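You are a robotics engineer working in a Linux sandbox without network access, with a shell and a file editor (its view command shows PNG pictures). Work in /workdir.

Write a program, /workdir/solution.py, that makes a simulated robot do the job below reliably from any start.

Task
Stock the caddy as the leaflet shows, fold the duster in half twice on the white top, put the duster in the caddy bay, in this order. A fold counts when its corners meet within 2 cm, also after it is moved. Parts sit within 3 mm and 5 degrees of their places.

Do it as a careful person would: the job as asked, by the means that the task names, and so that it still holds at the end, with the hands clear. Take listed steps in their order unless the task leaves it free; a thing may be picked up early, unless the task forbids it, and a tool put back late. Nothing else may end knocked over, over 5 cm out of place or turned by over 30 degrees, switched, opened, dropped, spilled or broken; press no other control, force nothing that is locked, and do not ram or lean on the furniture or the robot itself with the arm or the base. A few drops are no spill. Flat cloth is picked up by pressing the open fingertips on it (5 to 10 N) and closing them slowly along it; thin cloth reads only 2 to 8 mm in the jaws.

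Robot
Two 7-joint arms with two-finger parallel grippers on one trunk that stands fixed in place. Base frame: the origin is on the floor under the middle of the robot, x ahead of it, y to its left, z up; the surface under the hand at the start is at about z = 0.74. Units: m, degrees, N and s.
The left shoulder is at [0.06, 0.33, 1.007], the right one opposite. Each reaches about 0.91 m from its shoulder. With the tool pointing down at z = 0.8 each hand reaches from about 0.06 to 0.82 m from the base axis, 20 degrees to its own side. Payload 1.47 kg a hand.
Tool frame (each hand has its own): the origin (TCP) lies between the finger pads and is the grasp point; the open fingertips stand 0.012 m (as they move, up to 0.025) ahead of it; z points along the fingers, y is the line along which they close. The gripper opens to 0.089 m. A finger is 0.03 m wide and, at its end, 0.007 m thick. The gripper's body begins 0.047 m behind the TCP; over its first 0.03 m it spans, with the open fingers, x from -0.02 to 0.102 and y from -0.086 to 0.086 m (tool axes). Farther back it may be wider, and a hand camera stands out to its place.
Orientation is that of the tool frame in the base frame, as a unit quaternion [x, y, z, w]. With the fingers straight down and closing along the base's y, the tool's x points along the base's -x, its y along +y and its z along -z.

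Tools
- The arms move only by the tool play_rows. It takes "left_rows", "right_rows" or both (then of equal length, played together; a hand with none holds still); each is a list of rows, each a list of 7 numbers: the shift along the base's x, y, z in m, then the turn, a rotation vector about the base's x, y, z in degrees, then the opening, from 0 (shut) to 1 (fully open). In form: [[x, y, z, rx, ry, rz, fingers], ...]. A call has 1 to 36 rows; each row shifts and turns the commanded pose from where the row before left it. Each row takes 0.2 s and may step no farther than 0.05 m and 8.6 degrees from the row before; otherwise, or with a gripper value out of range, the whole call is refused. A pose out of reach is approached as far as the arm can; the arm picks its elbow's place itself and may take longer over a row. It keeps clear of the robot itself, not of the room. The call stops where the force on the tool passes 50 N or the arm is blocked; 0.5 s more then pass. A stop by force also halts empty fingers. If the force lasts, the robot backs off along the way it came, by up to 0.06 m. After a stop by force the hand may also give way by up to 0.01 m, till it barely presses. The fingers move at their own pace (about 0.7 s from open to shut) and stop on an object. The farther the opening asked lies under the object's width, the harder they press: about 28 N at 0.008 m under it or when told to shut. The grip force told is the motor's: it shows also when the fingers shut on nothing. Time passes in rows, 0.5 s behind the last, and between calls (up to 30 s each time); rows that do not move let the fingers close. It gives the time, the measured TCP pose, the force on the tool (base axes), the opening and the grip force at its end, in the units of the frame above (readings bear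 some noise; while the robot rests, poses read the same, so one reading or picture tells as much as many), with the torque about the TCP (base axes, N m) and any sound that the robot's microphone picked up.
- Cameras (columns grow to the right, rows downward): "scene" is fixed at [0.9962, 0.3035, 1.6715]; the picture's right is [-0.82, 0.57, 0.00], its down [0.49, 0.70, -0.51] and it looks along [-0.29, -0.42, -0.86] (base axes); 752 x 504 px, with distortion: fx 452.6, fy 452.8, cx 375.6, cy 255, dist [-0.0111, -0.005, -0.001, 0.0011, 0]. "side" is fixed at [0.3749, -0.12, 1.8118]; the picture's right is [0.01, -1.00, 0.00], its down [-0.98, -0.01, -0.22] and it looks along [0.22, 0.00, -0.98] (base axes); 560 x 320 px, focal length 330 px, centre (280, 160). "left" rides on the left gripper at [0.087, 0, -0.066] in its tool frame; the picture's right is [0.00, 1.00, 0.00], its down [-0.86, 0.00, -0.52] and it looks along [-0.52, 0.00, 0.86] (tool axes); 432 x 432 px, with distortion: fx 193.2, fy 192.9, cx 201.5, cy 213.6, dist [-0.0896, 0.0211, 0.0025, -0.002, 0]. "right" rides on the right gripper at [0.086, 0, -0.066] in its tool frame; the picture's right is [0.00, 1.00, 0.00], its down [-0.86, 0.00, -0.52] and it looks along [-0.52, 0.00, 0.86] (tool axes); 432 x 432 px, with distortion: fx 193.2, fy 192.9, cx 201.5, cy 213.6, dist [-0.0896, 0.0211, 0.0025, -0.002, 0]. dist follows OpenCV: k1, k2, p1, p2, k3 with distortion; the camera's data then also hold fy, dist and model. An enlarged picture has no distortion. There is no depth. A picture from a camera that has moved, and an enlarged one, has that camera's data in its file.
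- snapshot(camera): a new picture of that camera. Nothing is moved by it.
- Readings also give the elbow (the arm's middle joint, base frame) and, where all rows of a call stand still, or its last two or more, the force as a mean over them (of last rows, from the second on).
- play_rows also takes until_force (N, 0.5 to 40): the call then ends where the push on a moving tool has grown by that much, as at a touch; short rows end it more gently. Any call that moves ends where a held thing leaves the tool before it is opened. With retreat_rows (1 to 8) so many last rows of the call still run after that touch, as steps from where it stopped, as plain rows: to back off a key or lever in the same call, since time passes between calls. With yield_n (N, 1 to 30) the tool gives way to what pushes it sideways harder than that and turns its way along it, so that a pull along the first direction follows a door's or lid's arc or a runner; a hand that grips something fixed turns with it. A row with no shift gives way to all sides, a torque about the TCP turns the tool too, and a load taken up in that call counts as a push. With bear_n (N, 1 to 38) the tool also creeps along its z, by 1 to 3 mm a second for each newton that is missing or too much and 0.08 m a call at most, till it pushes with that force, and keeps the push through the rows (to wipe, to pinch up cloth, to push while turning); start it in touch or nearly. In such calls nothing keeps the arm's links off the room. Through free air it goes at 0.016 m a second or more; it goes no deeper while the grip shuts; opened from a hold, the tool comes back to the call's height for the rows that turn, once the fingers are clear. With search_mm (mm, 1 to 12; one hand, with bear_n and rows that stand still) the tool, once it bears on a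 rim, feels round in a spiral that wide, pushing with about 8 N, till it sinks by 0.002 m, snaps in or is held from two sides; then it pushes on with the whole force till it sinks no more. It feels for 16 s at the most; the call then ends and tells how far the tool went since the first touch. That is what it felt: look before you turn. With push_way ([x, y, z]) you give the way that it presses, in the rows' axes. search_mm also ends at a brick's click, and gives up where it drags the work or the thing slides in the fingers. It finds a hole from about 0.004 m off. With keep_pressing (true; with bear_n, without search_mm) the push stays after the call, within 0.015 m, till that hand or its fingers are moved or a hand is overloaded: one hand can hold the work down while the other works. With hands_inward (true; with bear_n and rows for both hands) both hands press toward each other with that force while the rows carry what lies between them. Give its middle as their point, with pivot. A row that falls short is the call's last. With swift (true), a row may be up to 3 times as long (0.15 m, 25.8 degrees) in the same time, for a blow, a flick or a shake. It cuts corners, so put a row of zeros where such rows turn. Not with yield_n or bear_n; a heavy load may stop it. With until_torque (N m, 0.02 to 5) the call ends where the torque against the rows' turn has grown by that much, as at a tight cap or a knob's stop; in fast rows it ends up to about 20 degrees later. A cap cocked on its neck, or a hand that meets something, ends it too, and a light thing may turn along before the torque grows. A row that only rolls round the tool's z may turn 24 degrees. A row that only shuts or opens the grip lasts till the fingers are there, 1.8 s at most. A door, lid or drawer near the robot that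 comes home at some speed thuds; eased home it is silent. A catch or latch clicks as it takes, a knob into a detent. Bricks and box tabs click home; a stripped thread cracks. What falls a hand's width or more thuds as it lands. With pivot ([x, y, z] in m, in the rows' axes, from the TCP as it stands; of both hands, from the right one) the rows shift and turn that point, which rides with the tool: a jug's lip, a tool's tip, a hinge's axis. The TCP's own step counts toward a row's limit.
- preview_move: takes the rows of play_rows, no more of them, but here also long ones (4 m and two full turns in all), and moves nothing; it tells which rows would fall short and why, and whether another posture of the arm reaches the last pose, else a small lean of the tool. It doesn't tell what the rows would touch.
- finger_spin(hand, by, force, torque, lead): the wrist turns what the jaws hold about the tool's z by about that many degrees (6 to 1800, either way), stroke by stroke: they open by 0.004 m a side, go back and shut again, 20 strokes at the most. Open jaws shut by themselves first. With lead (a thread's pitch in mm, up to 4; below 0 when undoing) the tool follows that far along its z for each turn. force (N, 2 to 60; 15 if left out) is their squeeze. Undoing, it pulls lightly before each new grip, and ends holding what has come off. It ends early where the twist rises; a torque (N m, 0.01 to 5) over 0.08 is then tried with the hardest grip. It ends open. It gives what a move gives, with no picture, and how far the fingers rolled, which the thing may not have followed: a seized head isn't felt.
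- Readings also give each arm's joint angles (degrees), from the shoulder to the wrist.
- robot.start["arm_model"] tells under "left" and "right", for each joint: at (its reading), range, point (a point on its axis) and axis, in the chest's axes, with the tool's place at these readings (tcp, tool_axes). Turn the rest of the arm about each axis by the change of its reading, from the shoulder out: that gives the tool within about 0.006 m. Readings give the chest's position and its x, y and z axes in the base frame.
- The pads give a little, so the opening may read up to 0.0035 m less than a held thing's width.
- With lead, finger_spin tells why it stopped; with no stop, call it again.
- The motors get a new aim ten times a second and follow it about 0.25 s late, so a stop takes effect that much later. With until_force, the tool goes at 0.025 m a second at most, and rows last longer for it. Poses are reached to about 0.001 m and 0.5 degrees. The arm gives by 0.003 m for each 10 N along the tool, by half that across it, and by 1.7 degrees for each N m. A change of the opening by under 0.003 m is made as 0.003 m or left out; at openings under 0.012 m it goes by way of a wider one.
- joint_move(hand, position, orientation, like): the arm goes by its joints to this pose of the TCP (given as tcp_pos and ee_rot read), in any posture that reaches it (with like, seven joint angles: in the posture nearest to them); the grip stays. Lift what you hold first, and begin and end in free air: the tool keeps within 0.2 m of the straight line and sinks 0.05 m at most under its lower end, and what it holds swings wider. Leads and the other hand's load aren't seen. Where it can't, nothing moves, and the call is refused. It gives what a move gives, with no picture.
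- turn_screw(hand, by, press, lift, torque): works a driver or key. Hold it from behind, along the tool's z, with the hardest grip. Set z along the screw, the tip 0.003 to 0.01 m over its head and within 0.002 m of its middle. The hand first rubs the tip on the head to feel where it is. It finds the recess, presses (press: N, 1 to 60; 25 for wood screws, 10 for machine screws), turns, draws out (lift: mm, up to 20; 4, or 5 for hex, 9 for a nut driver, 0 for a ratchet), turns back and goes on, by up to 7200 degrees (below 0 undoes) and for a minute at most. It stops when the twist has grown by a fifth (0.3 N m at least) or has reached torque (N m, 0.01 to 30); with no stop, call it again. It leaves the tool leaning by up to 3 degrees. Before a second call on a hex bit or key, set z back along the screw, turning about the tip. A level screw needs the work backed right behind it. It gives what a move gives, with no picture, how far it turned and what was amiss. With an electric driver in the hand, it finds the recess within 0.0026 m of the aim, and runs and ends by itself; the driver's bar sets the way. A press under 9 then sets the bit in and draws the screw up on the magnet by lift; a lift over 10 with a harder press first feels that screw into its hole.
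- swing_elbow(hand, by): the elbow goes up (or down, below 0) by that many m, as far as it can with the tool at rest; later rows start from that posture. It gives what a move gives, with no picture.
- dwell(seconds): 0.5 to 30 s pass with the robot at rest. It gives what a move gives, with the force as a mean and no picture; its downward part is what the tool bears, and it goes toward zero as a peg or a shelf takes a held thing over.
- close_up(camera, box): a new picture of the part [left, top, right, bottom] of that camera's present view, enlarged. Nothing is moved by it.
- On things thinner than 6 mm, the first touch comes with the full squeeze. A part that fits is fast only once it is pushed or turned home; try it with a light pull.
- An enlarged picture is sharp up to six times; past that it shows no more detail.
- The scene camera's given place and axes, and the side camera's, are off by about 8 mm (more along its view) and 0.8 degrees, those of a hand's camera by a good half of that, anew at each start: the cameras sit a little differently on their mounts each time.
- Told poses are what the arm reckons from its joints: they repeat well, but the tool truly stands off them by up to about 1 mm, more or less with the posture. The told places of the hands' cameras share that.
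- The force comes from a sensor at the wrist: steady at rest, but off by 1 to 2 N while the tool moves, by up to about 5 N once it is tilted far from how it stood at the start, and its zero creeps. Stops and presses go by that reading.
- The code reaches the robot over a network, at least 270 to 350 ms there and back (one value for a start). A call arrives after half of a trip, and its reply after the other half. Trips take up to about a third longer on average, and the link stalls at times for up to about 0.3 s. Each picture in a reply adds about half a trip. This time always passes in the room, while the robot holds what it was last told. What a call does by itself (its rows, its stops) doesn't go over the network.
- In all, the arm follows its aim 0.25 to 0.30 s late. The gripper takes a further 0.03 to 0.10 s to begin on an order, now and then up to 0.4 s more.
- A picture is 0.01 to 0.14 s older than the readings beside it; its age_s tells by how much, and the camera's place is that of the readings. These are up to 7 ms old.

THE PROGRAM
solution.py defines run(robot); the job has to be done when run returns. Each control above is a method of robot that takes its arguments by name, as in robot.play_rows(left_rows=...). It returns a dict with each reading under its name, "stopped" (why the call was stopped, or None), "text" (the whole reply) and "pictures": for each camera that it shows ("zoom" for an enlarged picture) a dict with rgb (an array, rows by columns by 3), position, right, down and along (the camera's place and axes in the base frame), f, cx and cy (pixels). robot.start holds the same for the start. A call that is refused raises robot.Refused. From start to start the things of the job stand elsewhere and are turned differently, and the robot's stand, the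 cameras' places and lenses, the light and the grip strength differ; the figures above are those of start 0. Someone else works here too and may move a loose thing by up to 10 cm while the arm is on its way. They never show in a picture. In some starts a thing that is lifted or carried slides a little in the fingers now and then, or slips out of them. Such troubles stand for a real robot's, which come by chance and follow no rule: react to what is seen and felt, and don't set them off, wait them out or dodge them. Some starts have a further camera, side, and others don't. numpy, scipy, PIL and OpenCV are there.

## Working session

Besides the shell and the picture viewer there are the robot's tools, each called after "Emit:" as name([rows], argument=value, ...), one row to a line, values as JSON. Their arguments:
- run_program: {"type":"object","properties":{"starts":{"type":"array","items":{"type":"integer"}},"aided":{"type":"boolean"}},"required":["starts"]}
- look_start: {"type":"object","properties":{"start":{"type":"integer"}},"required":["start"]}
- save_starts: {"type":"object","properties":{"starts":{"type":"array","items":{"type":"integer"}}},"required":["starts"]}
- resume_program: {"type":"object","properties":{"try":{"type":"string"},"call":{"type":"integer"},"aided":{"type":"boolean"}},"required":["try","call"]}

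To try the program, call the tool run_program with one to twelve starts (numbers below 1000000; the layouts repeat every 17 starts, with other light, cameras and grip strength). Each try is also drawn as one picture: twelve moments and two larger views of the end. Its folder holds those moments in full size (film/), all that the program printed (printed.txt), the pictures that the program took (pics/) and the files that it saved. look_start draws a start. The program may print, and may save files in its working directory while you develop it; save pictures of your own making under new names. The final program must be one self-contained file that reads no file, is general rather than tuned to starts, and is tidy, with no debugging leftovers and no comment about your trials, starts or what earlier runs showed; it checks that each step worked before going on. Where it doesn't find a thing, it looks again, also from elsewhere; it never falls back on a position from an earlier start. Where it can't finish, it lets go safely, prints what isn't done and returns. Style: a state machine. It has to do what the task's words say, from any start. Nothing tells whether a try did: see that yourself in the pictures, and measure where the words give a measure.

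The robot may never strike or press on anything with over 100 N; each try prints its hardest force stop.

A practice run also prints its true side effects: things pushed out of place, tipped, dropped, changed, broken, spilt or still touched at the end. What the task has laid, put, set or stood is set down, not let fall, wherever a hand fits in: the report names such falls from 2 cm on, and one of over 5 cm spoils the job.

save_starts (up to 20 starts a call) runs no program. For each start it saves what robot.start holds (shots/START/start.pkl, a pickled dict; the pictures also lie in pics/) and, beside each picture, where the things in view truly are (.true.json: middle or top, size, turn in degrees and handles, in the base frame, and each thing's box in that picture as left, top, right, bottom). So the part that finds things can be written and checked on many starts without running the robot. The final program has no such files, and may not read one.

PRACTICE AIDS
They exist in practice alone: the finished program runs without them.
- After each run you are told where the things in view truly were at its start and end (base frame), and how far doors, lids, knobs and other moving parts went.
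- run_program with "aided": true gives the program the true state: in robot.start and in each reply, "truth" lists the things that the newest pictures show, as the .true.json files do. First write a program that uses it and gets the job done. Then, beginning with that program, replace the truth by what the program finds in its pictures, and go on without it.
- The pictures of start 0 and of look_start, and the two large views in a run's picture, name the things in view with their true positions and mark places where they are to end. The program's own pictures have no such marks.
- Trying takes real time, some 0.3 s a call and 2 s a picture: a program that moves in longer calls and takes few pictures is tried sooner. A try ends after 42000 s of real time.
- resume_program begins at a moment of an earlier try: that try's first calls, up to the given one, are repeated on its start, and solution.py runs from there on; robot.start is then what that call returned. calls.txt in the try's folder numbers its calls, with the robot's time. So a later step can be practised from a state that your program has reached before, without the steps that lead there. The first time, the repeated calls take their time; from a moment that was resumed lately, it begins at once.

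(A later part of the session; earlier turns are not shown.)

```bash
cd /workdir/dev; cat parts.py rig.py
```

```text
# ---------------------------------------------------------------- the loose parts

Kind = collections.namedtuple("Kind", "name radius height grip_depth pin seats")
CAPACITOR = Kind("capacitor", 0.0133, 0.052, 0.021, -0.022, (2, 1, 0, -1, -2))
BEARING = Kind("bearing", 0.016, 0.010, 0.009, 0.018, (2, 1, 0))
BOBBIN = Kind("bobbin", 0.0153, 0.026, 0.022, 0.030, (-1, -2))
KINDS = (CAPACITOR, BEARING, BOBBIN)
SEAL = (0.0090, 0.0133)


class Part:
    """A round part, known by the middle of its lower end and by its axis."""

    def __init__(self, kind, foot, axis=UP, score=1.0):
        self.kind, self.foot, self.axis, self.score = kind, np.asarray(foot, float), np.asarray(axis, float), score
        self.middle = self.foot + self.axis * kind.height / 2
        self.lying = abs(self.axis[2]) < 0.5
        self.level = self.middle[2] - abs(self.axis[2]) * kind.height / 2 - math.hypot(*self.axis[:2]) * kind.radius

    def moved(self, shift, twist):
        return Part(self.kind, shift + twist @ self.foot, twist @ self.axis, self.score)

    def reversed(self):
        return Part(self.kind, 2 * self.middle - self.foot, -self.axis, self.score)

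    def hull(self, margin=0.0):
        across = unit(np.cross(self.axis, UP if self.lying else heading(0)))
        ring = spokes(16)[:, :2] @ [across, np.cross(self.axis, across)] * (self.kind.radius + margin)
        return np.vstack([self.middle + ring + s * (self.kind.height / 2 + margin) * self.axis for s in (1, -1)])

    def solid(self):
        if self.lying:
            return solid(self.middle, self.middle[2] + self.kind.radius, 0.0, (self.kind.height / 2, self.kind.radius),
                         bearing_of(self.axis))
        return solid(self.foot, self.foot[2] + self.kind.height, self.kind.radius)


def rims_of(kind, view, foot, axis=UP, count=48):
    """Points and normals of the edges by which a part is known, and the image that rises along the normals."""
    ring = spokes(count) @ turn(np.degrees(np.cross(UP, axis))).T
    top = foot + kind.height * axis
    if kind is BEARING:
        return np.vstack([top + SEAL[1] * ring, top + SEAL[0] * ring]), np.vstack([ring, -ring]), view.light
    facing = ring @ (view.centre - foot) > kind.radius
    points = np.where(facing[:, None], foot, top) + kind.radius * ring
    if kind is BOBBIN:
        return points, -ring, view.red
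    return points, ring, view.ground


def part_scores(kind, view, plan, foot_z):
    """For every cell of the plan, how much of the rim of a part standing there shows as an edge."""
    image = view.red if kind is BOBBIN else np.log(view.light if kind is BEARING else view.ground)
    full = 0.08 if kind is BOBBIN else 0.2
    levels = []
    for z in (foot_z, foot_z + kind.height):
        flat = view.sample(image, plan.at(z))
        levels.append((flat, view.clear(plan.at(z)[::3, ::3], 0.004).repeat(3, 0).repeat(3, 1)[:len(flat), :flat.shape[1]]))

    def shifted(array, offset):
        move = np.float32([[1, 0, offset[1] / plan.step], [0, 1, offset[0] / plan.step]])
        return cv2.warpAffine(array.astype(np.float32), move, plan.shape[::-1], flags=cv2.INTER_LINEAR | cv2.WARP_INVERSE_MAP)

    def rise(level, way, outer, inner):
        flat, clear = levels[level]
        return np.clip((shifted(flat, way * outer) - shifted(flat, way * inner)) / full, -1, 1), shifted(clear, way * outer)

    total, seen = np.zeros((2,) + plan.shape, np.float32)
    ring = spokes(16)[:, :2]
    for way in ring:
        if kind is BEARING:
            (a, ok), (b, _) = rise(1, way, 0.0146, 0.0111), rise(1, way, 0.0075, 0.0111)
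            value = (a + b) / 2
        else:
            facing = (view.centre[:2] - plan.xy) @ way > kind.radius
            radii = (kind.radius + 0.002, kind.radius - 0.002)[::-1 if kind is BOBBIN else 1]
            value, ok = np.where(facing, rise(0, way, *radii), rise(1, way, *radii))
        total += value * ok / len(ring)
        seen += ok / len(ring)
    flat = levels[1][0] if kind is BOBBIN else view.sample(view.warm, plan.at(foot_z + kind.height))
    tint = cv2.blur(flat, (int(0.018 / plan.step),) * 2)
    total *= (tint > 0.17) if kind is BOBBIN else (np.abs(tint) < 0.12)
    return total, seen


def find_parts(views, low, high, foot_z, allowed, step=0.0015):
    """The parts that stand upright on a level, best first."""
    plan = Plan(low, high, step)
    found = []
    for kind in KINDS:
        total, seen = np.sum([part_scores(kind, view, plan, foot_z) for view in views], axis=0)
        score = total / np.maximum(seen, 0.9) * allowed(plan.xy)
        peaks = (score > 0.55) & (score == ndimage.maximum_filter(score, 9))
        found += [Part(kind, at_height(plan.place(cell), foot_z), UP, score[tuple(cell)]) for cell in np.argwhere(peaks)]
    return apart(found)


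def apart(parts, rank=lambda part: part.score):
    """Of the finds that overlap, the best."""
    kept = []
    for part in sorted(parts, key=rank, reverse=True):
        if all(np.linalg.norm((part.middle - other.middle)[:2]) > 0.024 for other in kept):
            kept.append(part)
    return kept


def find_lying(views, low, high, level, allowed, step=0.002, turns=10):
    """The parts that have fallen over on a level. Which end is the upper one is left open."""
    plan, found = Plan(low, high, step), []
    cells = math.ceil(0.036 / step)
    patch = np.stack(np.mgrid[-cells:cells + 1, -cells:cells + 1], -1) * step
    for kind in (CAPACITOR, BOBBIN):
        z, half = level + kind.radius, kind.height / 2
        image, seen = plan.mean(views, z, lambda view: view.red / 0.1 if kind is BOBBIN else -np.log(view.ground) / 0.25)
        image = image[tuple(ndimage.distance_transform_edt(seen == 0, return_distances=False, return_indices=True))]
        tint, _ = plan.mean(views, z, lambda view: view.red if kind is BOBBIN else view.warm)
        tint = cv2.blur(tint, (int(0.016 / step),) * 2)
        yaws, scores = range(-90, 90, turns), []
        for yaw in yaws:
            along, across = np.moveaxis(patch @ turn([0, 0, yaw])[:2, :2], -1, 0)
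            waist = np.maximum(0.004 - np.abs(along), 0) * (kind is BOBBIN)
            sides = [(s * along - half, np.abs(across) < kind.radius - 0.002) for s in (1, -1)]
            sides += [(s * across + waist - kind.radius, np.abs(along - a * half) < half / 3)
                      for s in (1, -1) for a in (-0.6, 0.0, 0.6)]
            total = 0.0
            for (out, span), share in zip(sides, [0.2] * 2 + [0.1] * 6):
                inner, outer = (span * np.maximum(1 - np.abs(out + s * 1.5 * step) / (1.5 * step), 0) for s in (1, -1))
                edge = (inner / inner.sum() - outer / outer.sum()).astype(np.float32)
                total = total + share * np.tanh(cv2.filter2D(image, -1, edge))
            scores.append(total)
        score = np.max(scores, axis=0) * allowed(plan.xy) * (seen > 0) * (tint > 0.2 if kind is BOBBIN else np.abs(tint) < 0.08)
        for cell in map(tuple, np.argwhere((score > 0.55) & (score == ndimage.maximum_filter(score, 9)))):
            axis = heading(yaws[np.argmax([s[cell] for s in scores])])
            found.append(Part(kind, at_height(plan.place(cell), z) - axis * half, axis, score[cell]))
    return apart(found)


def fit_lying(part, view):
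    """Fits a lying part's outline. Gives the part, scored by the share of its visible edge points that fit."""
    kind = part.kind
    image = -view.red if kind is BOBBIN else view.ground
    spans = np.linspace(0.5, 0.9, 6) if kind is BOBBIN else np.linspace(0.1, 0.9, 6)
    for reach in (0.005, 0.0025, 0.0012):
        sight = view.centre - part.middle
        across = unit(np.cross(part.axis, sight))
        facing = np.cross(across, part.axis)
        edge = [(part.middle + a * t * kind.height / 2 * part.axis + s * kind.radius * across, s * across)
                for t in spans for a in (1, -1) for s in (1, -1)]
        for s, angle in itertools.product((1, -1), np.radians(np.linspace(-55, 55, 12))):
            rim = (kind.radius - 0.0007) * (math.cos(angle) * facing + math.sin(angle) * across)
            edge.append((part.middle + s * kind.height / 2 * part.axis + rim * np.sign(kind.height / 2 - s * sight @ part.axis),
                         s * part.axis))
        P, N = np.moveaxis(np.array(edge), 1, 0)
        offset, rise = view.edges(image, P, N, reach, max(0.0004, reach / 5))
        ok = rise > 0.015
        if ok.sum() < 12:
            return Part(kind, part.foot, part.axis, 0.0)
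        effect = np.column_stack([N[:, :2], np.cross(P - part.middle, N)[:, 2]])[ok]
        x, rest = robust_fit(lambda x: effect @ x - offset[ok], np.zeros(3), [0.001, 0.001, 0.02], np.zeros(3),
                             np.array([0.02, 0.02, 1.0]), reach / 5)
        twist = turn([0, 0, math.degrees(x[2])])
        part = part.moved(part.middle + [x[0], x[1], 0] - twist @ part.middle, twist)
    return Part(kind, part.foot, part.axis, (np.abs(rest) < 0.0006).sum() / max(view.clear(P + N * 0.001).sum(), 24))


def verified(part, view):
    """A rough find fitted to a close view and scored by how well it fits."""
    if not part.lying:
        foot, _, share = fit_part(part.kind, view, part.foot)
        return Part(part.kind, foot, UP, share)
    axes = [turn([0, 0, yaw]) @ part.axis for yaw in ((0, 90) if part.kind is BOBBIN else (0,))]
    return max((fit_lying(Part(part.kind, part.middle - axis * part.kind.height / 2, axis), view) for axis in axes),
               key=lambda p: p.score)


def fit_askew(kind, views, middle, likeness):
    """Fits a part that rests any way up near `middle` to its silhouettes, scored by how well they fill its outlines."""
    plan = Plan(middle - 0.06, middle + 0.06, 0.0005)
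    votes = np.array([plan.mean([view], middle[2], lambda view: 2.0 * likeness(view) - 1)[0] for view in views])

    def posed(x, score=1.0):
        axis = unit(x[3:]) * math.copysign(1, x[5])
        return Part(kind, middle + 0.02 * x[:3] - axis * kind.height / 2, axis, score)

    def votes_for(x):
        hull = posed(x).hull()
        shadows = [plan.cell(view.on_level((hull - view.centre) @ view.axes, middle[2]))[:, ::-1] for view in views]
        return votes[np.array([convex_mask(plan.shape, [shadow]) for shadow in shadows])]

    def improved(x, step, tries):
        options = dict(initial_simplex=x + step * np.eye(7, 6, -1), maxfev=tries)
        return optimize.minimize(lambda x: -votes_for(x).sum(), x, method="Nelder-Mead", options=options)

    rough = min((improved(np.r_[0, 0, 0, axis], 0.4, 150) for axis in (UP, *spokes(8)[:4])), key=lambda fit: fit.fun)
    best = improved(rough.x, 0.15, 300).x
    cast = votes_for(best)
    return posed(best, cast.sum() / max(np.count_nonzero(cast), len(cast) / 2, 1))


def label_lean(part, view):
    """The area of a lying capacitor's print toward its `axis` end, less that toward its foot, in square mm."""
    along, angles = np.linspace(-0.013, 0.013, 79), np.radians(np.arange(-150, 151, 1.5))
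    normals = np.outer(np.cos(angles), UP) + np.outer(np.sin(angles), np.cross(part.axis, UP))
    points = part.middle + part.kind.radius * normals[:, None] + along[:, None] * part.axis
    facing = normals @ unit(view.centre - part.middle) > 0.3
    light, warm = view.sample(view.light, points), view.sample(view.warm, points)
    ground = np.percentile(light, 30, axis=1)[:, None]
    ink = (light > 1.4 * ground) & (warm > 0.05) & (ground < 0.4) & view.clear(points) & facing[:, None]
    return (ink * np.sign(along)).sum() * 0.116


def fit_part(kind, view, foot, hinge=None, reaches=(0.004, 0.002, 0.001)):
    """Fits a part's edges. One that is held, across `hinge`, may also have sunk or tipped in the fingers.

    Gives its foot, its axis and the share of the visible edge points that fit."""
    held = hinge is not None
    x = np.r_[foot, 0.0]
    prior = x.copy()
    spread = np.array([0.02, 0.02, 0.002 if held else 1e-6, 2.0 if held else 1e-4])

    def axis_of(x):
        return turn(hinge * x[3]) @ UP if held else UP

    def misfit(y):
        moved = (P[ok] - x[:3]) @ (turn(hinge * (y[3] - x[3])).T if held else np.eye(3)) + y[:3]
        depth = ((moved - view.centre) @ axis_of(y)) / (rays @ axis_of(y))
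        return ((view.centre + rays * depth[:, None] - moved) * N[ok]).sum(1)

    for reach in reaches:
        P, N, image = rims_of(kind, view, x[:3], axis_of(x))
        offset, rise = view.edges(image, P, N, reach, max(0.0004, reach / 5))
        ok = rise > 0.015
        if ok.sum() < 12:
            return foot, UP, 0.0
        rays = view.own_rays(view.project(P + N * offset[:, None]))[ok] @ view.axes.T
        x, rest = robust_fit(misfit, x, [0.001, 0.001, 0.001, 1.0], prior, spread, reach / 5)
    return x[:3], axis_of(x), (np.abs(rest) < 0.0005).sum() / max(view.clear(P + N * 0.001).sum(), 24)


def find_front(views, top):
    """The top's near edge: its x straight ahead of the robot, and its slope along y."""
    plan = Plan([0.2, -0.5], [0.8, 0.5], 0.002)
    white, seen = plan.mean(views, top, lambda view: np.clip(view.light, 0, 0.8) * (np.abs(view.warm) < 0.08))
    rise = np.zeros_like(white)
    rise[2:-2] = (white[4:] - white[:-4]) * (seen[4:] > 0) * (seen[:-4] > 0)
    x, y = np.moveaxis(plan.xy, -1, 0)
    lines = [(plan.read(rise, np.stack([x + slope * y, y], -1)).sum(1), slope) for slope in np.linspace(-0.3, 0.3, 61)]
    strength, slope = max(lines, key=lambda line: line[0].max())
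    return x[strength.argmax(), 0], slope


# ---------------------------------------------------------------- the robot

SHORT = "fell short"


class Trouble(Exception):
    """A step did not work out."""


class Slip(Trouble):
    """What the fingers held has left them."""


class Blocked(Trouble):
    """An arm has met something in the room."""


class Rig:
    """The two arms and their cameras, moved by poses instead of rows."""

    def __init__(self, robot):
        self.robot = robot
        self.state = dict(robot.start)
        self.asked = {s: FULL_GAP for s in SIDES}
        self.lens = {s: dict(robot.start["pictures"][s]) for s in SIDES}
        self.white = {s: None for s in SIDES}
        self.mount = {s: np.zeros(6) for s in SIDES}
        self.model = robot.start["arm_model"]
        self.chest = np.array(robot.start["chest position"]), np.array(robot.start["chest axes"]).T
        self.shoulder = {s: self.chest[0] + self.chest[1] @ self.model[s]["point"][0] for s in SIDES}
        self.camera_at = {s: self.camera_place(s) for s in SIDES}
        self.bias = {s: tool_pose(self.lens[s], self.camera_at[s])[0] - self.state[s + "_tcp_pos"] for s in SIDES}

    def camera_place(self, side):
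        """Where a camera sits on its tool. A small mismatch is the pose reading's own offset, a large one the camera's."""
        tcp, axes = tool_pose(self.lens[side])
        off = (tcp - self.state[side + "_tcp_pos"]) @ axes @ CAMERA_AXES
        return CAMERA_AT + CAMERA_AXES @ np.where(np.abs(off) > 0.002, off, 0.0)

    def call(self, name, **arguments):
        reply = getattr(self.robot, name)(**arguments)
        self.state.update(reply)
        if "blocked" in (reply["stopped"] or "") and ("leant" in reply["text"] or name == "joint_move"):
            raise Blocked("an arm was blocked")
        return reply

    def pos(self, side):
        return self.bias[side] + self.state[side + "_tcp_pos"]

    def axes(self, side):
        return Rotation.from_quat(self.state[side + "_ee_rot"]).as_matrix()

    def gap(self, side):
        return self.state[side + "_finger_gap"]

    def azimuth(self, side, point):
        return bearing_of(np.asarray(point)[:2] - self.shoulder[side][:2])

    def slack(self, side, tcp, axes):
        """By how much the arm is longer than this pose needs."""
        wrist = tcp - 0.247 * axes[:, 2] - self.shoulder[side]
        along = wrist @ axes[:, 2]
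        return 0.646 - math.hypot(np.linalg.norm(wrist - along * axes[:, 2]) - 0.076, along)

    def move(self, speed=0.22, spin=40.0, least=1, settle=0, left=None, right=None, **options):
        """Plays straight legs through (position, axes, gap) waypoints; None keeps a value. Gives why it stopped."""
        legs, goals = {}, {}
        for side, way in (("left", left), ("right", right)):
            if way is not None:
                poses = [(self.pos(side), self.axes(side), self.asked[side])]
                for point in way:
                    point = tuple(point) + (None,) * (3 - len(point))
                    poses.append(tuple(old if new is None else new for old, new in zip(poses[-1], point)))
                goals[side] = poses[-1]
                legs[side] = [(np.asarray(b[0], float) - a[0], turn_between(a[1], b[1]), a[2], b[2])
                              for a, b in zip(poses, poses[1:])]
        counts = [max(least, *(math.ceil(max(np.linalg.norm(shift) / speed, np.linalg.norm(twist) / spin) / 0.2)
                               for shift, twist, _, _ in both)) for both in zip(*legs.values())]
        holding = any(self.gap(s) - self.asked[s] > 0.0018 and goals[s][2] <= self.asked[s] + 1e-6 for s in goals)
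        rows = {}
        for side, way in legs.items():
            rows[side] = [[*map(float, shift / n), *map(float, twist / n),
                           float(np.clip((a + (b - a) * (i + 1) / n) / FULL_GAP, 0, 1))]
                          for (shift, twist, a, b), n in zip(way, counts) for i in range(n)]
            rows[side] += [[0.0] * 6 + rows[side][-1][6:]] * settle
        for i in range(0, sum(counts) + settle, 36):
            reply = self.call("play_rows", **{s + "_rows": r[i:i + 36] for s, r in rows.items()}, **options)
            for side in rows:
                self.asked[side] = rows[side][i:i + 36][-1][6] * FULL_GAP
            if "left the tool" in (reply["stopped"] or ""):
                if holding:
                    raise Slip("something slipped out of the fingers")
                return self.move(speed, spin, least, settle, **{s: [goal] for s, goal in goals.items()}, **options)
            if reply["stopped"]:
                return reply["stopped"]
        for side, (tcp, axes, _) in goals.items():
            off = np.linalg.norm(self.pos(side) - tcp), np.linalg.norm(turn_between(self.axes(side), axes))
            if "bear_n" not in options and (off[0] > 0.005 or off[1] > 2.5):
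                return SHORT
        return None

    def go(self, side, *way, **options):
        return self.move(**{side: way}, **options)

    def grip(self, side, gap, rows=1):
        return self.go(side, (None, None, gap), least=rows, settle=1)

    def pose_at(self, side, joints):
        """The tool's pose at these joint angles."""
        model = self.model[side]
        tcp, axes = np.array(model["tcp"]), np.array(model["tool_axes"]).T
        for point, axis, angle, told in list(zip(model["point"], model["axis"], joints, model["at"]))[::-1]:
            twist = turn(np.multiply(axis, angle - told))
            tcp, axes = point + twist @ (tcp - point), twist @ axes
        return self.chest[0] + self.chest[1] @ tcp, self.chest[1] @ axes

    def swing(self, side, tcp, axes, like=None):
        """Goes to a pose in free air by the joints; unless told how, it ends with the elbow up.

        An elbow that leans back and outward is first drawn in, so that it sweeps no room beside the robot."""
        joints = self.state[side + "_joint angles"]
        legs = [(tcp, axes, like or [35 - OUTWARD[side] * self.azimuth(side, tcp), 15, -40, 115, 25, 45, -15])]
        if joints[1] < -10 and joints[0] > 50:
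            upright = [joints[0] / 2, 0, joints[2] / 2, 100, 0, 75, joints[6]]
            legs.insert(0, (*self.pose_at(side, upright), upright))
        for position, turned, posture in legs:
            try:
                self.call("joint_move", hand=side, position=[float(v) for v in position], like=posture,
                          orientation=Rotation.from_matrix(turned).as_quat().tolist())
            except self.robot.Refused:
                self.go(side, (position, turned))

    def flipped(self, side):
        """Whether the wrist or the shoulder has gone over backward, which shortens the arm's reach."""
        joints = self.state[side + "_joint angles"]
        return joints[5] < 0 or abs(joints[4]) > 140 or (joints[1] < 0 and abs(joints[2]) > 110)

    def travel(self, side, tcp, axes, gap, safe):
        """A straight move through free air; an awkward posture is first mended at the height `safe`."""
        if not self.flipped(side):
            stopped = self.go(side, (tcp, axes, gap))
            if stopped and (stopped != SHORT or "other arm" in self.state["text"]):
                raise Trouble("the hand's way was not free")
            if not stopped and not self.flipped(side):
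                return
        here = self.pos(side)
        self.go(side, (at_height(here, max(here[2], safe)),))
        self.swing(side, at_height(tcp, max(tcp[2], safe)), axes)
        if self.go(side, (tcp, axes, gap)):
            raise Trouble("a pose was not reached")

    def look(self, side, at=None):
        """A picture by a hand's camera, enlarged to just hold the points `at`."""
        if at is None:
            picture = self.call("snapshot", camera=side)["pictures"][side]
        else:
            R = self.axes(side)
            right, down, along = (R @ CAMERA_AXES).T
            eye = self.pos(side) + R @ self.camera_at[side]
            lens = dict(self.lens[side], position=eye, right=right, down=down, along=along)
            size = np.array(lens["rgb"].shape[1::-1])
            px = np.clip(View(lens, 0.0, np.ones(3), self.mount[side]).project(np.reshape(at, (-1, 3))), 0, size)
            half = np.clip(np.ptp(px, axis=0).max() / 2 + 4, size.min() / 12, size.min() * 0.4)
            middle = np.clip((px.min(0) + px.max(0)) / 2, half, size - half)
            box = [int(v) for v in (*(middle - half), *(middle + half))]
            picture = self.call("close_up", camera=side, box=box)["pictures"]["zoom"]
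        view = View(picture, self.gap(side), self.white[side], self.mount[side])
        self.white[side] = view.white
        tcp, axes = tool_pose(picture, self.camera_at[side])
        self.state[side + "_tcp_pos"] = tcp - self.bias[side]
        self.state[side + "_ee_rot"] = Rotation.from_matrix(axes).as_quat()
        return view


def eye_pose(eye, yaw, lean=LEAN):
    """The tool pose that puts the camera at `eye`."""
    axes = tool_axes(yaw, lean)
    return np.asarray(eye, float) - axes @ CAMERA_AT, axes


def aim_pose(target, distance, yaw, lean=LEAN):
    """The tool pose that shows `target` a little above the picture's middle, clear of the fingers."""
    camera = tool_axes(yaw, lean) @ CAMERA_AXES
    return eye_pose(target - distance * unit(camera[:, 2] - 0.25 * camera[:, 1]), yaw, lean)


def around(point, radius):
    return np.asarray(point, float) + radius * spokes(8)


@functools.lru_cache(None)
def hand_points(gap):
    """Points on the fingers, their links, the gripper's body and the camera, in the tool's axes."""
    tip = tip_length(gap)
    profile = [(0, 0), (0.007, 0), (0.007, 0.012), (0.013, 0.013), (0.013, 0.026), (0.015, 0.04), (0.03, 0.055),
               (0.046, 0.07), (0, 0.02)]
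    points = [(x, s * (gap / 2 + out), tip - back) for out, back in profile for s in (1, -1)
              for x in np.linspace(-0.015, 0.015, 5)]
    body = [(-0.024, -0.041, 0.05), (0.03, -0.041, 0.05), (0.102, -0.047, 0.025), (-0.06, -0.085, 0.04), (-0.06, -0.12, 0.04)]
    return np.array(points + [(x, y, z) for x, z, half in body for y in np.linspace(-half, half, 7)])
```

```bash
cd /workdir/dev; sed -n 1,330p stock.py
```

```text
# ---------------------------------------------------------------- what is on the top

Grip = collections.namedtuple("Grip", "tcp yaw lean gap width")


class Bench:
    """What is known of the top and the things on it."""

    def __init__(self, rig):
        self.rig = rig
        self.top, self.front = 0.74, None
        self.caddy, self.hand = None, "right"
        self.parts, self.seated, self.duster = [], set(), []

    def park(self, side, over_top=False):
        """Takes a hand out of the way, to the side or, while something may still cling to it, to a place over the top."""
        x, y = (0.63, 0.37) if over_top else (0.46, 0.33)
        place = np.array([x, y * OUTWARD[side], self.top + 0.34])
        if math.dist(self.rig.pos(side), place) > 0.01:
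            self.rig.swing(side, place, tool_axes(0, LEAN))

    def rise(self, side, height):
        here = self.rig.pos(side)
        if here[2] < self.top + height - 0.003:
            self.rig.go(side, (at_height(here, self.top + height),))

    def travel(self, tcp, axes, gap=None, side=None):
        self.rig.travel(side or self.hand, tcp, axes, gap, self.top + 0.19)

    def look_down(self, eye, yaw, at):
        """A picture of the points `at` by the working hand, from the place `eye` or as near to it as the arm gets."""
        rig, side = self.rig, self.hand
        poses = [eye_pose(eye - back * heading(rig.azimuth(side, eye)), yaw, lean)
                 for back in np.arange(0, 0.4, 0.02) for lean in (LEAN, 40)]
        self.rise(side, 0.11)
        self.travel(*next(pose for pose in poses if rig.slack(side, *pose) > 0.005), FULL_GAP)
        return rig.look(side, at)

    def find_caddy(self):
        rig, views = self.rig, []
        for side in SIDES:
            self.rise(side, 0.2)
            self.park(side)
            rig.grip(side, FULL_GAP)
            views.append(rig.look(side))
        for x, y in ((0.6, -0.35), (0.6, 0.35), (0.6, 0.0), (None, None)):
            self.caddy = find_caddy(views, self.top)
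            if self.caddy is not None:
                self.hand = "left" if self.caddy.origin[1] > 0 else "right"
                return
            if x is not None:
                side = "left" if y > 0 else "right"
                rig.go(side, ([x, y, self.top + 0.3], tool_axes(0, LEAN)))
                views.append(rig.look(side))
                self.park(side)
        raise Trouble("the caddy was not found")

    def block_corners(self):
        return self.caddy.world([[a, b, 0] for a in (-0.09, 0.035) for b in (-0.135, 0.135)])

    def calibrate(self):
        """Learns how the working hand's camera sits, and the top's height, from several views of the block."""
        rig, side, views = self.rig, self.hand, []
        for distance, yaw, lean in ((0.21, 0, 30), (0.21, 45, 30), (0.25, 50, 48), (0.19, 0, 18), (0.21, -45, 30),
                                    (0.25, -50, 48)):
            pose = aim_pose(self.caddy.origin, distance, self.caddy.yaw + yaw, lean)
            if rig.slack(side, *pose) > 0:
                self.travel(*pose)
                views.append(rig.look(side, self.block_corners()))
        if len(views) < 3:
            raise Trouble("the caddy is out of reach")
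        rough, _, _ = fit_caddy(views[:1], self.caddy, np.zeros(6))
        caddy, mount, share = fit_caddy(views, rough, np.zeros(6), True, reaches=(0.014, 0.01, 0.005, 0.0025, 0.0015))
        note("calibrated", caddy.origin, caddy.yaw, mount, share)
        if share < 0.6:
            raise Trouble("the caddy's edges were not made out")
        self.caddy, rig.mount[side], self.top = caddy, mount, caddy.origin[2] - Caddy.BLOCK

    def track_caddy(self, view, others=()):
        """Brings the caddy's pose up to date from a view of its block. Tells whether the edges fit."""
        filled = [index for kind, index in self.seated if kind is CAPACITOR]
        for reaches in ((0.004, 0.002, 0.0015), (0.012, 0.006, 0.003, 0.0015)):
            view.hide([p.hull(0.002) for p in (*self.stocked(), *others)])
            caddy, _, share = fit_caddy([view], self.caddy, self.rig.mount[self.hand], filled=filled, reaches=reaches)
            view.hide([])
            note("caddy", caddy.origin, caddy.yaw, share)
            if share > 0.62:
                self.caddy = caddy
                return True
        return False

    def relocate_caddy(self):
        """Finds the caddy anew from high above."""
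        views = []
        for aside in (0.0, 0.12, -0.12):
            eye = self.caddy.world([-0.16, aside, 0.3])
            views.append(self.look_down(eye, 0, around(at_height(eye, self.top) + [0.06, 0, 0], 0.3)))
            if self.track_caddy(views[-1]):
                return
            self.caddy = find_caddy(views, self.top) or self.caddy
            if self.track_caddy(views[-1]):
                return

    def seat(self, kind, index):
        """A part as it sits in its place."""
        if kind is CAPACITOR:
            return Part(kind, self.caddy.world([0, index * Caddy.PITCH, kind.pin]))
        return Part(kind, self.caddy.world([Caddy.PIN_ROW, index * Caddy.PITCH, 0]))

    def stocked(self):
        return [self.seat(*place) for place in self.seated]

    def levels(self):
        """The heights at which a loose part may rest, each with the test for where that can be."""
        def free_block(xy):
            ok = self.caddy.on_block(xy, 0.005)
            for part in self.stocked():
                ok &= np.linalg.norm(xy - part.foot[:2], axis=-1) > 0.022
            return ok

        def free_top(xy):
            reach = np.linalg.norm(xy - self.rig.shoulder[self.hand][:2], axis=-1)
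            return (self.caddy.distance(xy) > 0.008) & (self.inland(xy) > 0.004) & (reach < 0.89)

        return [(self.top, free_top),
                (self.top + Caddy.FLOOR, lambda xy: self.caddy.in_bay(xy, 0.008)), (self.top + Caddy.BLOCK, free_block)]

    def level_of(self, part):
        return min(self.levels(), key=lambda level: abs(level[0] - part.level))

    def inland(self, points):
        """How far points lie behind the top's near edge."""
        return points[..., 0] - self.front[0] - self.front[1] * points[..., 1]

    def detect(self, views, low, high, level, allowed, close=False):
        """What looks like a part on a level, standing or lying."""
        standing = find_parts(views, low, high, level, allowed, 0.001 if close else 0.0015)
        for view in views:
            view.hide([] if close else [p.hull(0.002) for p in self.stocked() + standing if p.score > 0.88])
        lying = find_lying(views, low, high, level, allowed, *((0.001, 5) if close else (0.002, 10)))
        for view in views:
            view.hide([])
        return standing + lying

    def survey(self, wide):
        """Finds the loose parts beside the caddy; if `wide`, also farther off and on the caddy. Gives the views."""
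        out, views = OUTWARD[self.hand], []
        eyes = [(0.66, 0.2), (0.66, 0.0), (0.56, 0.1)]
        if wide:
            eyes += [(0.58, -0.16), (0.8, 0.08), (0.8, 0.36), (0.7, 0.56), (0.6, 0.38)]
        for x, y in eyes:
            eye = np.array([x, y * out, self.top + 0.33])
            views.append(self.look_down(eye, 0, at_height(eye, self.top) + [[0.3, 0, 0], [-0.15, 0.24, 0], [-0.15, -0.24, 0]]))
        self.front = self.front or find_front(views, self.top)
        half = 0.55 if wide else 0.36
        low, high = [self.front[0] - 0.04, 0.1 * out - half], [0.97, 0.1 * out + half]
        finds = [p for level in self.levels()[:3 if wide else 1] for p in self.detect(views, low, high, *level)]
        self.parts = apart([p for p in finds if p.score > 0.6], lambda p: p.score - 0.2 * p.lying)
        plan = Plan(low, high, 0.012)
        yellow = plan.mean(views, self.top + 0.01, lambda view: view.yellow > 0.17)[0] > 0.6
        heights = np.minimum(ndimage.distance_transform_edt(yellow) * plan.step, 0.065)
        self.duster = [solid(xy, self.top + z, 0.008) for xy, z in zip(plan.xy[yellow], heights[yellow])]
        note("survey", self.front, len(self.duster), [(p.kind.name, p.middle.round(3).tolist(), p.lying and round(bearing_of(p.axis)), round(float(p.score), 2)) for p in self.parts])
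        return views

    def likeness(self, kind, view):
        """Which pixels of a view have the colour of this kind of part: red, or grey against the wood or dark against the top."""
        if kind is BOBBIN:
            return view.red > 0.28
        rays = view.own_rays(np.dstack(np.indices(view.light.shape)[::-1]))
        low, high = (view.on_level(rays, self.top + z) for z in (0.0, Caddy.BLOCK))
        on_wood = np.minimum(self.caddy.distance(low), self.caddy.distance(high)) == 0
        return (np.abs(view.warm) < 0.13) & (on_wood | ((view.light < 0.5) & (self.inland(low) > 0.004)))

    def find_askew(self, kind, views):
        """Finds, by its colour, a part that leans on something and so neither stands nor lies. None if there is none."""
        others = self.stocked() + [p for p in self.parts if p.kind is not kind and p.score > 0.88]
        known = self.caddy.fittings() + [p.hull(0.002) for p in others]
        likeness = functools.cache(lambda view: self.likeness(kind, view))
        for view in views:
            view.hide(known)
        plan, heights = Plan([0.3, -0.6], [0.95, 0.6], 0.004), self.top + np.arange(0.01, 0.06, 0.006)
        scores = np.array([cv2.blur(share * seen / (seen + 1), (5, 5)) * (self.caddy.local(plan.xy)[..., 0] < Caddy.FRONT)
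                           for share, seen in (plan.mean(views, z, likeness) for z in heights)])
        for _ in range(3):
            layer, *cell = np.unravel_index(scores.argmax(), scores.shape)
            middle = at_height(plan.place(cell), heights[layer])
            yaw, above = self.rig.azimuth(self.hand, middle), at_height(middle, self.top + 0.23)
            close = [self.look_down(above + away * heading(yaw + way), yaw, around(middle, 0.055))
                     for away, way in ((0.06, 0), (0.1, 90), (0.12, 180), (0.1, 270))]
            for view in close:
                view.hide(known)
            part = fit_askew(kind, close, middle, likeness)
            note("askew", kind.name, middle, scores.max(), part.middle, part.axis, part.score)
            if part.score > 0.35 and part.level > self.top - 0.005 and math.dist(part.middle, middle) < 0.035:
                self.parts = [p for p in self.parts if math.dist(p.middle, part.middle) > 0.025]
                return part
            scores *= np.linalg.norm(plan.xy - middle[:2], axis=-1) > 0.04
        return None

    def close_look(self, part, yaw):
        """Looks at a part and its neighbours from right above. Gives the part as seen, or None if it is not there."""
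        view = self.look_down(at_height(part.middle, self.top + 0.215) - 0.01 * heading(yaw), yaw,
                              around(at_height(part.middle, part.level + 0.03), 0.085))
        finds = self.detect([view], part.middle - 0.075, part.middle + 0.075, *self.level_of(part), True)
        fits = [verified(p, view) for p in finds]
        fresh = apart([p for p in fits if p.score > 0.6])
        note("close look", [(p.kind.name, p.middle.round(4).tolist(), p.lying and round(bearing_of(p.axis)), round(float(p.score), 2)) for p in fits])
        fresh = [p.reversed() if p.lying and p.axis @ part.axis < 0 else p for p in fresh]
        self.parts = fresh + [p for p in self.parts if p is not part and all(math.dist(p.middle[:2], q.middle[:2]) > (
            0.04 if p.lying or q.lying else 0.02) for q in fresh)]
        same = [p for p in fresh if p.kind is part.kind and math.dist(p.middle[:2], part.middle[:2]) < 0.025]
        return same[0] if same else None

    def solids(self, near, skip=None):
        """The things in the way around a place."""
        things = [p.solid() for p in self.parts + self.stocked() if p is not skip] + self.duster
        return np.array(self.caddy.solids() + [s for s in things if math.dist(s[:2], near[:2]) < 0.18])

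    def slab(self):
        """The top itself, as a solid."""
        ahead = -math.degrees(math.atan(self.front[1]))
        return solid([self.front[0], 0, 0] + heading(ahead), self.top, 0.0, (1.0, 2.0), ahead)

    def best_grip(self, part, grips):
        """Of (grip, merit) pairs, the one that is best when room for the hand counts too; with its merit."""
        solids, best = self.solids(part.middle, part), (None, -np.inf)
        for grip, merit in grips:
            axes = tool_axes(grip.yaw, grip.lean)
            if merit + 0.006 < best[1] or abs(wrap(grip.yaw - self.rig.azimuth(self.hand, grip.tcp))) > 105:
                continue
            if min(self.rig.slack(self.hand, grip.tcp + up * UP, axes) for up in (0, 0.06)) > 0.008:
                room = room_among(solids, grip.tcp + np.vstack([hand_points(grip.gap), hand_points(grip.width)]) @ axes.T)
                if room > 0.0005 and merit + min(room, 0.006) > best[1]:
                    best = grip, merit + min(room, 0.006)
        return best

    def upright_grips(self, part):
        """Grips with the fingers' lowest corners beside a standing part, as deep as its kind is gripped."""
        kind, straight = part.kind, self.rig.azimuth(self.hand, part.foot)
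        for lean, play, yaw in itertools.product((LEAN, 40, 50), (0.006, 0.0035, 0.002), straight + np.arange(-100, 101, 5)):
            corner = tool_axes(yaw, lean) @ [-0.0142, 0, tip_length(2 * kind.radius) - 0.0005]
            tcp = part.foot + (kind.height - kind.grip_depth) * UP + (lean - 45) * 0.0002 * heading(yaw) - corner
            merit = 0.6 * play - 0.00002 * abs(yaw - (straight + self.caddy.yaw) / 2) - 0.0003 * (lean - LEAN)
            yield Grip(tcp, yaw, lean, 2 * (kind.radius + play), 2 * kind.radius), merit

    def fallen_grips(self, part):
        """Grips around the middle of a part that lies or leans, across it or by its ends."""
        for yaw in bearing_of(part.axis) + np.arange(-180, 180, 10):
            slant = abs(heading(yaw + 90) @ part.axis)
            width, skew = (2 * part.kind.radius, slant) if slant < 0.7 else (part.kind.height, math.sqrt(1.002 - slant ** 2))
            ways = itertools.product((0.009, 0.005, 0.002), (0, 0.006, -0.006, 0.011, -0.011), (0, 15, LEAN, 45), (0.007, 0.004))
            for depth, shift, lean, play in ways if skew < 0.35 else ():
                axes = tool_axes(yaw, lean)
                tcp = part.middle + 0.003 * part.axis[2] * part.axis + axes @ [shift, 0, depth - tip_length(width)]
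                if (tcp + hand_points(width) @ axes.T)[:, 2].min() > part.level + 0.0025:
                    gap = np.ptp(part.hull() @ axes[:, 1]) + 2 * play
                    yield Grip(tcp, yaw, lean, gap, width), 0.6 * play + 0.5 * depth - 0.3 * abs(shift) - 0.02 * skew

    def righting_grips(self, part):
        """Grips from straight above, near a lying part's upper end, that let a quarter turn stand it up."""
        width = 2 * part.kind.radius
        tcp = at_height(part.middle + 0.0075 * part.axis, part.level + 0.003 + tip_length(width))
        return [(Grip(tcp, bearing_of(part.axis), 0, width + 2 * play, width), 0.6 * play) for play in (0.007, 0.004)]

    def pressing_grips(self, part, way):
        """Poses with the shut fingertips on top of a part."""
        top = at_height(part.middle, part.hull()[:, 2].max())
        for lean, shift, yaw in itertools.product((0, 15, 30), (0.0, 0.005), range(-120, 121, 10)):
            tcp = top + shift * way - tool_axes(yaw, lean) @ [-0.012 * (lean > 0), 0, tip_length(0.0)]
            yield Grip(tcp, yaw, lean, 0.0, 0.0), -0.0002 * lean - 0.3 * shift - 0.00001 * abs(yaw)

    def way_out(self, part, distance):
        """The way in which a part gains most room if it is slid that far."""
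        solids, allowed = self.solids(part.middle, part), self.level_of(part)[1]
        solids = solids[solids[:, 2] > part.level + 0.004]

        def room(way):
            path = at_height(part.middle, -1.0) + np.linspace(0.25, 1, 4)[:, None] * distance * way
            return offsets_from(solids, path)[0].min(0).sum() - (~allowed(path[:, :2])).sum()

        return max(spokes(16), key=room)

    def free_spot(self, held, gap, poses, far):
        """Where a held part has most room. `poses` are (place, axes, merit); gives the tool's pose there."""
        best = (-np.inf, None, None)
        for place, axes, merit in poses:
            part, tips = held.moved(np.zeros(3), axes), tip_length(gap) * axes[2, 2] - 0.015 * abs(axes[2, 0])
            tcp = at_height(place - part.middle, self.top - min(part.level, tips))
            if merit + far < best[0] or self.rig.slack(self.hand, tcp + 0.06 * UP, axes) < 0.015:
                continue
            solids = self.solids(place)
            hand = room_among(solids, tcp + hand_points(gap) @ axes.T)
            room = room_among(solids, at_height(tcp + part.middle, -1.0)[None]) - part.kind.radius
            if hand > 0.004 and room > 0.016 and merit + min(room, far) > best[0]:
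                best = (merit + min(room, far), tcp, axes)
        if best[1] is None:
            raise Trouble("there is no room to set a part down")
        return best[1:]

    def open_places(self):
        middle = 0.1 if self.hand == "left" else -0.1
        places = Plan([self.front[0], middle - 0.2], [0.85, middle + 0.2], 0.02).at(self.top).reshape(-1, 3)
        reach = np.linalg.norm((places - self.rig.shoulder[self.hand])[:, :2], axis=1)
        return places[(self.inland(places) > 0.06) & (self.caddy.distance(places) > 0.03) & (reach > 0.53) & (reach < 0.68)]


# ---------------------------------------------------------------- handling the parts

class Stocker:
    """Takes the loose parts, stands fallen ones up and sets them in their places."""

    CARRY = 0.072

    def __init__(self, bench):
        self.bench, self.rig = bench, bench.rig
        self.held, self.grip, self.taken_at, self.misjudged = None, None, None, np.zeros(3)

    @property
    def hand(self):
        return self.bench.hand

    def carried(self):
        return self.held.moved(self.rig.pos(self.hand), self.rig.axes(self.hand))

    def holds(self):
        return self.held is not None and -0.005 < self.rig.gap(self.hand) - self.grip.width < 0.003
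```

```bash
cd /workdir/dev; sed -n 331,600p stock.py
```

```text
    def take(self, part, grip):
        """Grips a standing or lying part, after a last look from just above it."""
        self.hover(part, grip)
        seen = verified(part, self.rig.look(self.hand, part.hull(0.011)))
        note("last look", (seen.middle - part.middle) * 1000, seen.score)
        if seen.score < 0.4 or np.linalg.norm(seen.middle - part.middle) > 0.0025:
            raise Trouble("a part was no longer where it had been seen")
        self.close_on(part, grip)

    def hover(self, part, grip):
        rig, bench, side = self.rig, self.bench, self.hand
        axes = tool_axes(grip.yaw, grip.lean)
        lowest = (grip.tcp + hand_points(grip.gap) @ axes.T)[:, 2].min()
        over = grip.tcp + (max(bench.top, part.level) + self.CARRY - 0.008 - lowest) * UP
        bench.travel(at_height(over, max(rig.pos(side)[2], over[2])), axes, grip.gap)
        rig.go(side, (over, axes))

    def close_on(self, part, grip):
        rig, bench, side = self.rig, self.bench, self.hand
        if rig.go(side, (grip.tcp, tool_axes(grip.yaw, grip.lean)), until_force=4):
            if rig.pos(side)[2] > grip.tcp[2] + 0.003:
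                raise Trouble("the fingers met something on their way down")
            rig.go(side, (rig.pos(side) + 0.001 * UP,))
        rig.grip(side, grip.width - 0.01, 3)
        bench.parts = [p for p in bench.parts if p is not part]
        R = rig.axes(side)
        self.held, self.grip, self.taken_at = part.moved(-rig.pos(side) @ R, R.T), grip, part.middle
        self.held = self.held.moved([0, -self.held.middle[1], 0], np.eye(3))
        if not self.holds():
            raise Trouble("the fingers did not close on the part")

    def carry(self, tcp, axes):
        """Carries the held part to a pose or over it, no higher than the things on the way ask for."""
        rig, bench, side = self.rig, self.bench, self.hand
        start, R = rig.pos(side), rig.axes(side)
        twist, shape = turn_between(R, axes), np.vstack([hand_points(self.grip.width), self.held.hull()])
        shares = np.linspace(0, 1, 1 + math.ceil(max(math.dist(start[:2], tcp[:2]) / 0.023, np.linalg.norm(twist) / 7, 1)))
        way = [(at_height(start + t * (tcp - start), 0.0), turn(t * twist) @ R) for t in shares]
        heights = []
        for place, turned in way:
            beside, above = offsets_from(np.vstack([bench.solids(place), bench.slab()]), place + shape @ turned.T)
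            heights.append(0.019 - above[beside < 0.012].min(initial=start[2]))
        heights = np.maximum.accumulate(np.maximum(heights, start[2]))
        heights = np.r_[heights, [max(heights[-1], tcp[2])] * 2][2:]
        stopped = rig.go(side, *[(at_height(place, z), turned) for (place, turned), z in zip(way, heights)], speed=0.12)
        if not self.holds():
            raise Trouble("a part slipped out of the fingers")
        if stopped and stopped != SHORT:
            raise Trouble("the hand was stopped on its way")

    def let_go(self):
        self.rig.grip(self.hand, self.grip.width + 0.008)
        self.held = None
        self.bench.rise(self.hand, 0.125)

    def set_down(self, tcp, axes):
        """Carries the held part over, lowers it until it touches and lets go."""
        rig, side = self.rig, self.hand
        self.carry(tcp, axes)
        if rig.go(side, (tcp + 0.01 * UP, axes), speed=0.1):
            raise Trouble("the free place was not reached")
        if not self.holds() or not rig.go(side, (tcp - 0.008 * UP, axes), until_force=3):
            raise Trouble("a part did not touch down")
        self.let_go()

    def put_aside(self):
        """Sets the held part down in a free place, standing or lying, whichever is nearer to how it is held."""
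        rig, side = self.rig, self.hand
        lean = np.clip(25 + wrap(math.degrees(math.atan2(self.held.axis[0], -self.held.axis[2])) - 25, 90), -5, 50)
        poses = [(place, tool_axes(rig.azimuth(side, place), lean), 0.0) for place in self.bench.open_places()]
        self.set_down(*self.bench.free_spot(self.held, self.grip.width + 0.008, poses, 0.05))

    def fetch(self, part):
        """Brings a part that leans on something to a free place."""
        grip, _ = self.bench.best_grip(part, self.bench.fallen_grips(part))
        note("fetch", grip)
        if grip:
            self.hover(part, grip)
            self.close_on(part, grip)
            self.put_aside()
        else:
            self.slide_free(part)

    def choose(self, kind):
        """Of the parts of a kind, the one that is easiest to take, seen from close by. None if there is none."""
        bench = self.bench
        while any(p.kind is kind for p in bench.parts):
            plans = [(p, *bench.best_grip(p, [] if p.lying else bench.upright_grips(p))) for p in bench.parts if p.kind is kind]
            part, grip, _ = max(plans, key=lambda plan: max(plan[2], -1.0) + 0.03 * min(plan[0].score, 0.8))
            part = bench.close_look(part, grip.yaw if grip else self.rig.azimuth(self.hand, part.middle))
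            if part:
                return part
        return None

    def pick(self, part):
        """Takes a standing part. If the fingers have no room for that, only slides it free, and says no."""
        grip, _ = self.bench.best_grip(part, self.bench.upright_grips(part))
        note("pick", part.kind.name, grip and grip[1:])
        if grip:
            self.take(part, grip)
        else:
            self.slide_free(part)
        return bool(grip)

    def slide_free(self, part):
        """Presses the shut fingertips on a part and slides it to where it has more room."""
        rig, bench, side = self.rig, self.bench, self.hand
        way = bench.way_out(part, 0.04)
        grip, _ = bench.best_grip(part, bench.pressing_grips(part, way))
        note("slide", part.middle, way, grip)
        if not grip:
            raise Trouble(f"a {part.kind.name} is where it cannot be taken")
        bench.travel(at_height(grip.tcp, bench.top + 0.11), tool_axes(grip.yaw, grip.lean), 0.0)
        rig.go(side, (grip.tcp - 0.005 * UP,), until_force=3)
        if abs(rig.pos(side)[2] - grip.tcp[2]) < 0.004:
            rig.go(side, (rig.pos(side) + 0.04 * way,), speed=0.025, bear_n=4, push_way=DOWN)
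        bench.rise(side, 0.125)

    def upper_end(self, part):
        """Turns what is known of a lying part so that its axis points to the end that belongs up."""
        rig, bench, side = self.rig, self.bench, self.hand
        yaw = rig.azimuth(side, part.middle)
        if part.kind is not CAPACITOR:
            return part if part.axis @ heading(yaw) > 0 else part.reversed()
        lean = 0.0
        for aside in (0.0, 0.1, -0.1):
            eye = at_height(part.middle, bench.top + 0.215) + aside * np.cross(part.axis, UP)
            lean += label_lean(part, bench.look_down(eye, yaw, part.hull(0.005)))
            note("label", lean)
            if abs(lean) > 6:
                break
        if abs(lean) < 1.5 and self.taken_at is not None:
            lean = (part.middle - self.taken_at) @ part.axis
        return part if lean >= 0 else part.reversed()

    def right(self, part):
        """Stands a fallen part up near the top's edge, or first lays it where that can be done."""
        rig, bench, side = self.rig, self.bench, self.hand
        kind, bench.parts = part.kind, [p for p in bench.parts if p is not part]
        part = bench.close_look(self.upper_end(part), rig.azimuth(side, part.middle))
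        if part is None or not part.lying:
            raise Trouble(f"the fallen {kind.name} was not found again")
        grip, _ = bench.best_grip(part, bench.righting_grips(part))
        note("right", part.middle, part.axis, grip)
        if grip:
            self.take(part, grip)
            places = [np.array([bench.front[0] + bench.front[1] * y + 0.032, y, 0]) for y in np.arange(-0.3, 0.3, 0.01)]
            ahead = -math.degrees(math.atan(bench.front[1]))
            poses = [(place, tool_axes(ahead, 90), -0.05 * abs(place[1]))
                     for place in places if bench.caddy.distance(place) > 0.05]
            tcp, axes = bench.free_spot(self.held, grip.width + 0.008, poses, 0.04)
            self.carry(tcp + 0.02 * heading(ahead), tool_axes(ahead, 0))
            self.set_down(tcp, axes)
            rig.go(side, (at_height(tcp, bench.top + 0.19), tool_axes(ahead, LEAN)))
            return
        grip, _ = bench.best_grip(part, bench.fallen_grips(part))
        note("shift", grip)
        if not grip:
            return self.slide_free(part)
        self.take(part, grip)
        twist = bearing_of(part.axis) - grip.yaw
        turns = sorted(range(-90, 91, 30), key=lambda t: abs(wrap(t + twist)))[:2]
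        poses = [(place, tool_axes(rig.azimuth(side, place) + t, grip.lean), -0.0002 * abs(wrap(t + twist)))
                 for place in bench.open_places() for t in turns]
        tcp, axes = bench.free_spot(self.held, grip.width + 0.008, poses, 0.05)
        self.taken_at = tcp + axes @ self.held.foot
        self.set_down(tcp, axes)

    def sight_held(self):
        """Looks how the held part sits in the fingers."""
        rig, side, part = self.rig, self.hand, self.carried()
        view = rig.look(side, part.hull(0.012))
        R, part = rig.axes(side), self.carried()
        for reaches in ((0.004, 0.002, 0.001), (0.008, 0.005, 0.003, 0.002, 0.001)):
            foot, axis, share = fit_part(part.kind, view, part.foot, R[:, 1], reaches)
            note("held", (foot - part.foot) * 1000, axis, share)
            if share > 0.6:
                self.held = Part(part.kind, foot, axis).moved(-rig.pos(side) @ R, R.T)
                return
        raise Trouble("the held part was not made out")

    def press_home(self, home, axes, radius):
        """Lowers the held part; where it stays on a rim, tries the places round about. Tells whether it is home."""
        rig, side, clear = self.rig, self.hand, home[2] + abs(self.held.kind.pin) + 0.002
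        for hop, place in enumerate([home, *(home + radius * spokes(6)[[2, 5, 1, 4, 3, 0]])]):
            way = [(at_height(p, clear),) for p in (rig.pos(side), place) if hop]
            rig.go(side, *way, (place - 0.006 * UP, axes), until_force=4)
            note("left", hop, (rig.pos(side) - home) * 1000, rig.force(side))
            if rig.pos(side)[2] - home[2] > 0.0005:
                rig.go(side, (None,), least=8, bear_n=9, push_way=DOWN)
                note("firm", hop, (rig.pos(side) - home) * 1000, rig.force(side))
            if rig.pos(side)[2] - home[2] < 0.0015:
                self.misjudged = np.clip(self.misjudged + 0.6 * (place - home), -0.001, 0.001)
                return self.holds()
        return False

    def place(self, index):
        """Sets the held part in its place."""
        rig, bench, side, kind = self.rig, self.bench, self.hand, self.held.kind
        for radius in (0.001, 0.0018, 0.0014):
            axes = tool_axes(bench.caddy.yaw, self.grip.lean)
            stand_off = at_height(bench.seat(kind, index).foot, bench.top + self.CARRY) - 0.028 * heading(bench.caddy.yaw)
            self.carry(stand_off - axes @ self.held.foot, axes)
            if rig.flipped(side) or np.linalg.norm(self.carried().foot - stand_off) > 0.005:
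                bench.travel(stand_off - axes @ self.held.foot, axes)
            if not bench.track_caddy(rig.look(side, bench.block_corners()), [self.carried()]):
                raise Trouble("the caddy was no longer where it had been seen")
            self.sight_held()
            seat = bench.seat(kind, index).foot
            tilt = np.degrees(np.cross(axes @ self.held.axis, UP))
            axes = tool_axes(bench.caddy.yaw, self.grip.lean)
            if np.linalg.norm(tilt) > 2.5:
                axes = turn(tilt) @ axes
            home = seat - axes @ self.held.foot + self.misjudged
            way = (home + (bench.top + self.CARRY - seat[2]) * UP, axes), (home + (abs(kind.pin) + 0.006) * UP,)
            rig.go(side, *way, speed=0.12)
            if self.press_home(home, axes, radius):
                self.let_go()
                bench.seated.add((kind, index))
                return
            rig.go(side, (rig.pos(side) + (bench.top + self.CARRY - self.carried().foot[2]) * UP,), speed=0.06)
        raise Trouble(f"a {kind.name} would not go into its place")

    def check(self):
        """Looks over the block and strikes out the places whose part is not seen in them."""
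        bench = self.bench
        views = [bench.look_down(bench.caddy.world([-0.04, y, 0.21]), bench.caddy.yaw, bench.block_corners())
                 for y in (0.05, -0.05)]
        if not bench.track_caddy(views[-1]):
            raise Trouble("the caddy was no longer where it had been seen")
        for kind, index in list(bench.seated):
            seat, view = bench.seat(kind, index), views[index < 0]
            sunk = max(-kind.pin, 0.0)
            foot, _, share = fit_part(kind._replace(height=kind.height - sunk) if sunk else kind, view, seat.foot + sunk * UP)
            note("check", kind.name, index, (foot - seat.foot) * 1000, share)
            if share < 0.3 or math.dist(foot[:2], seat.foot[:2]) > 0.004:
                bench.seated.discard((kind, index))
```

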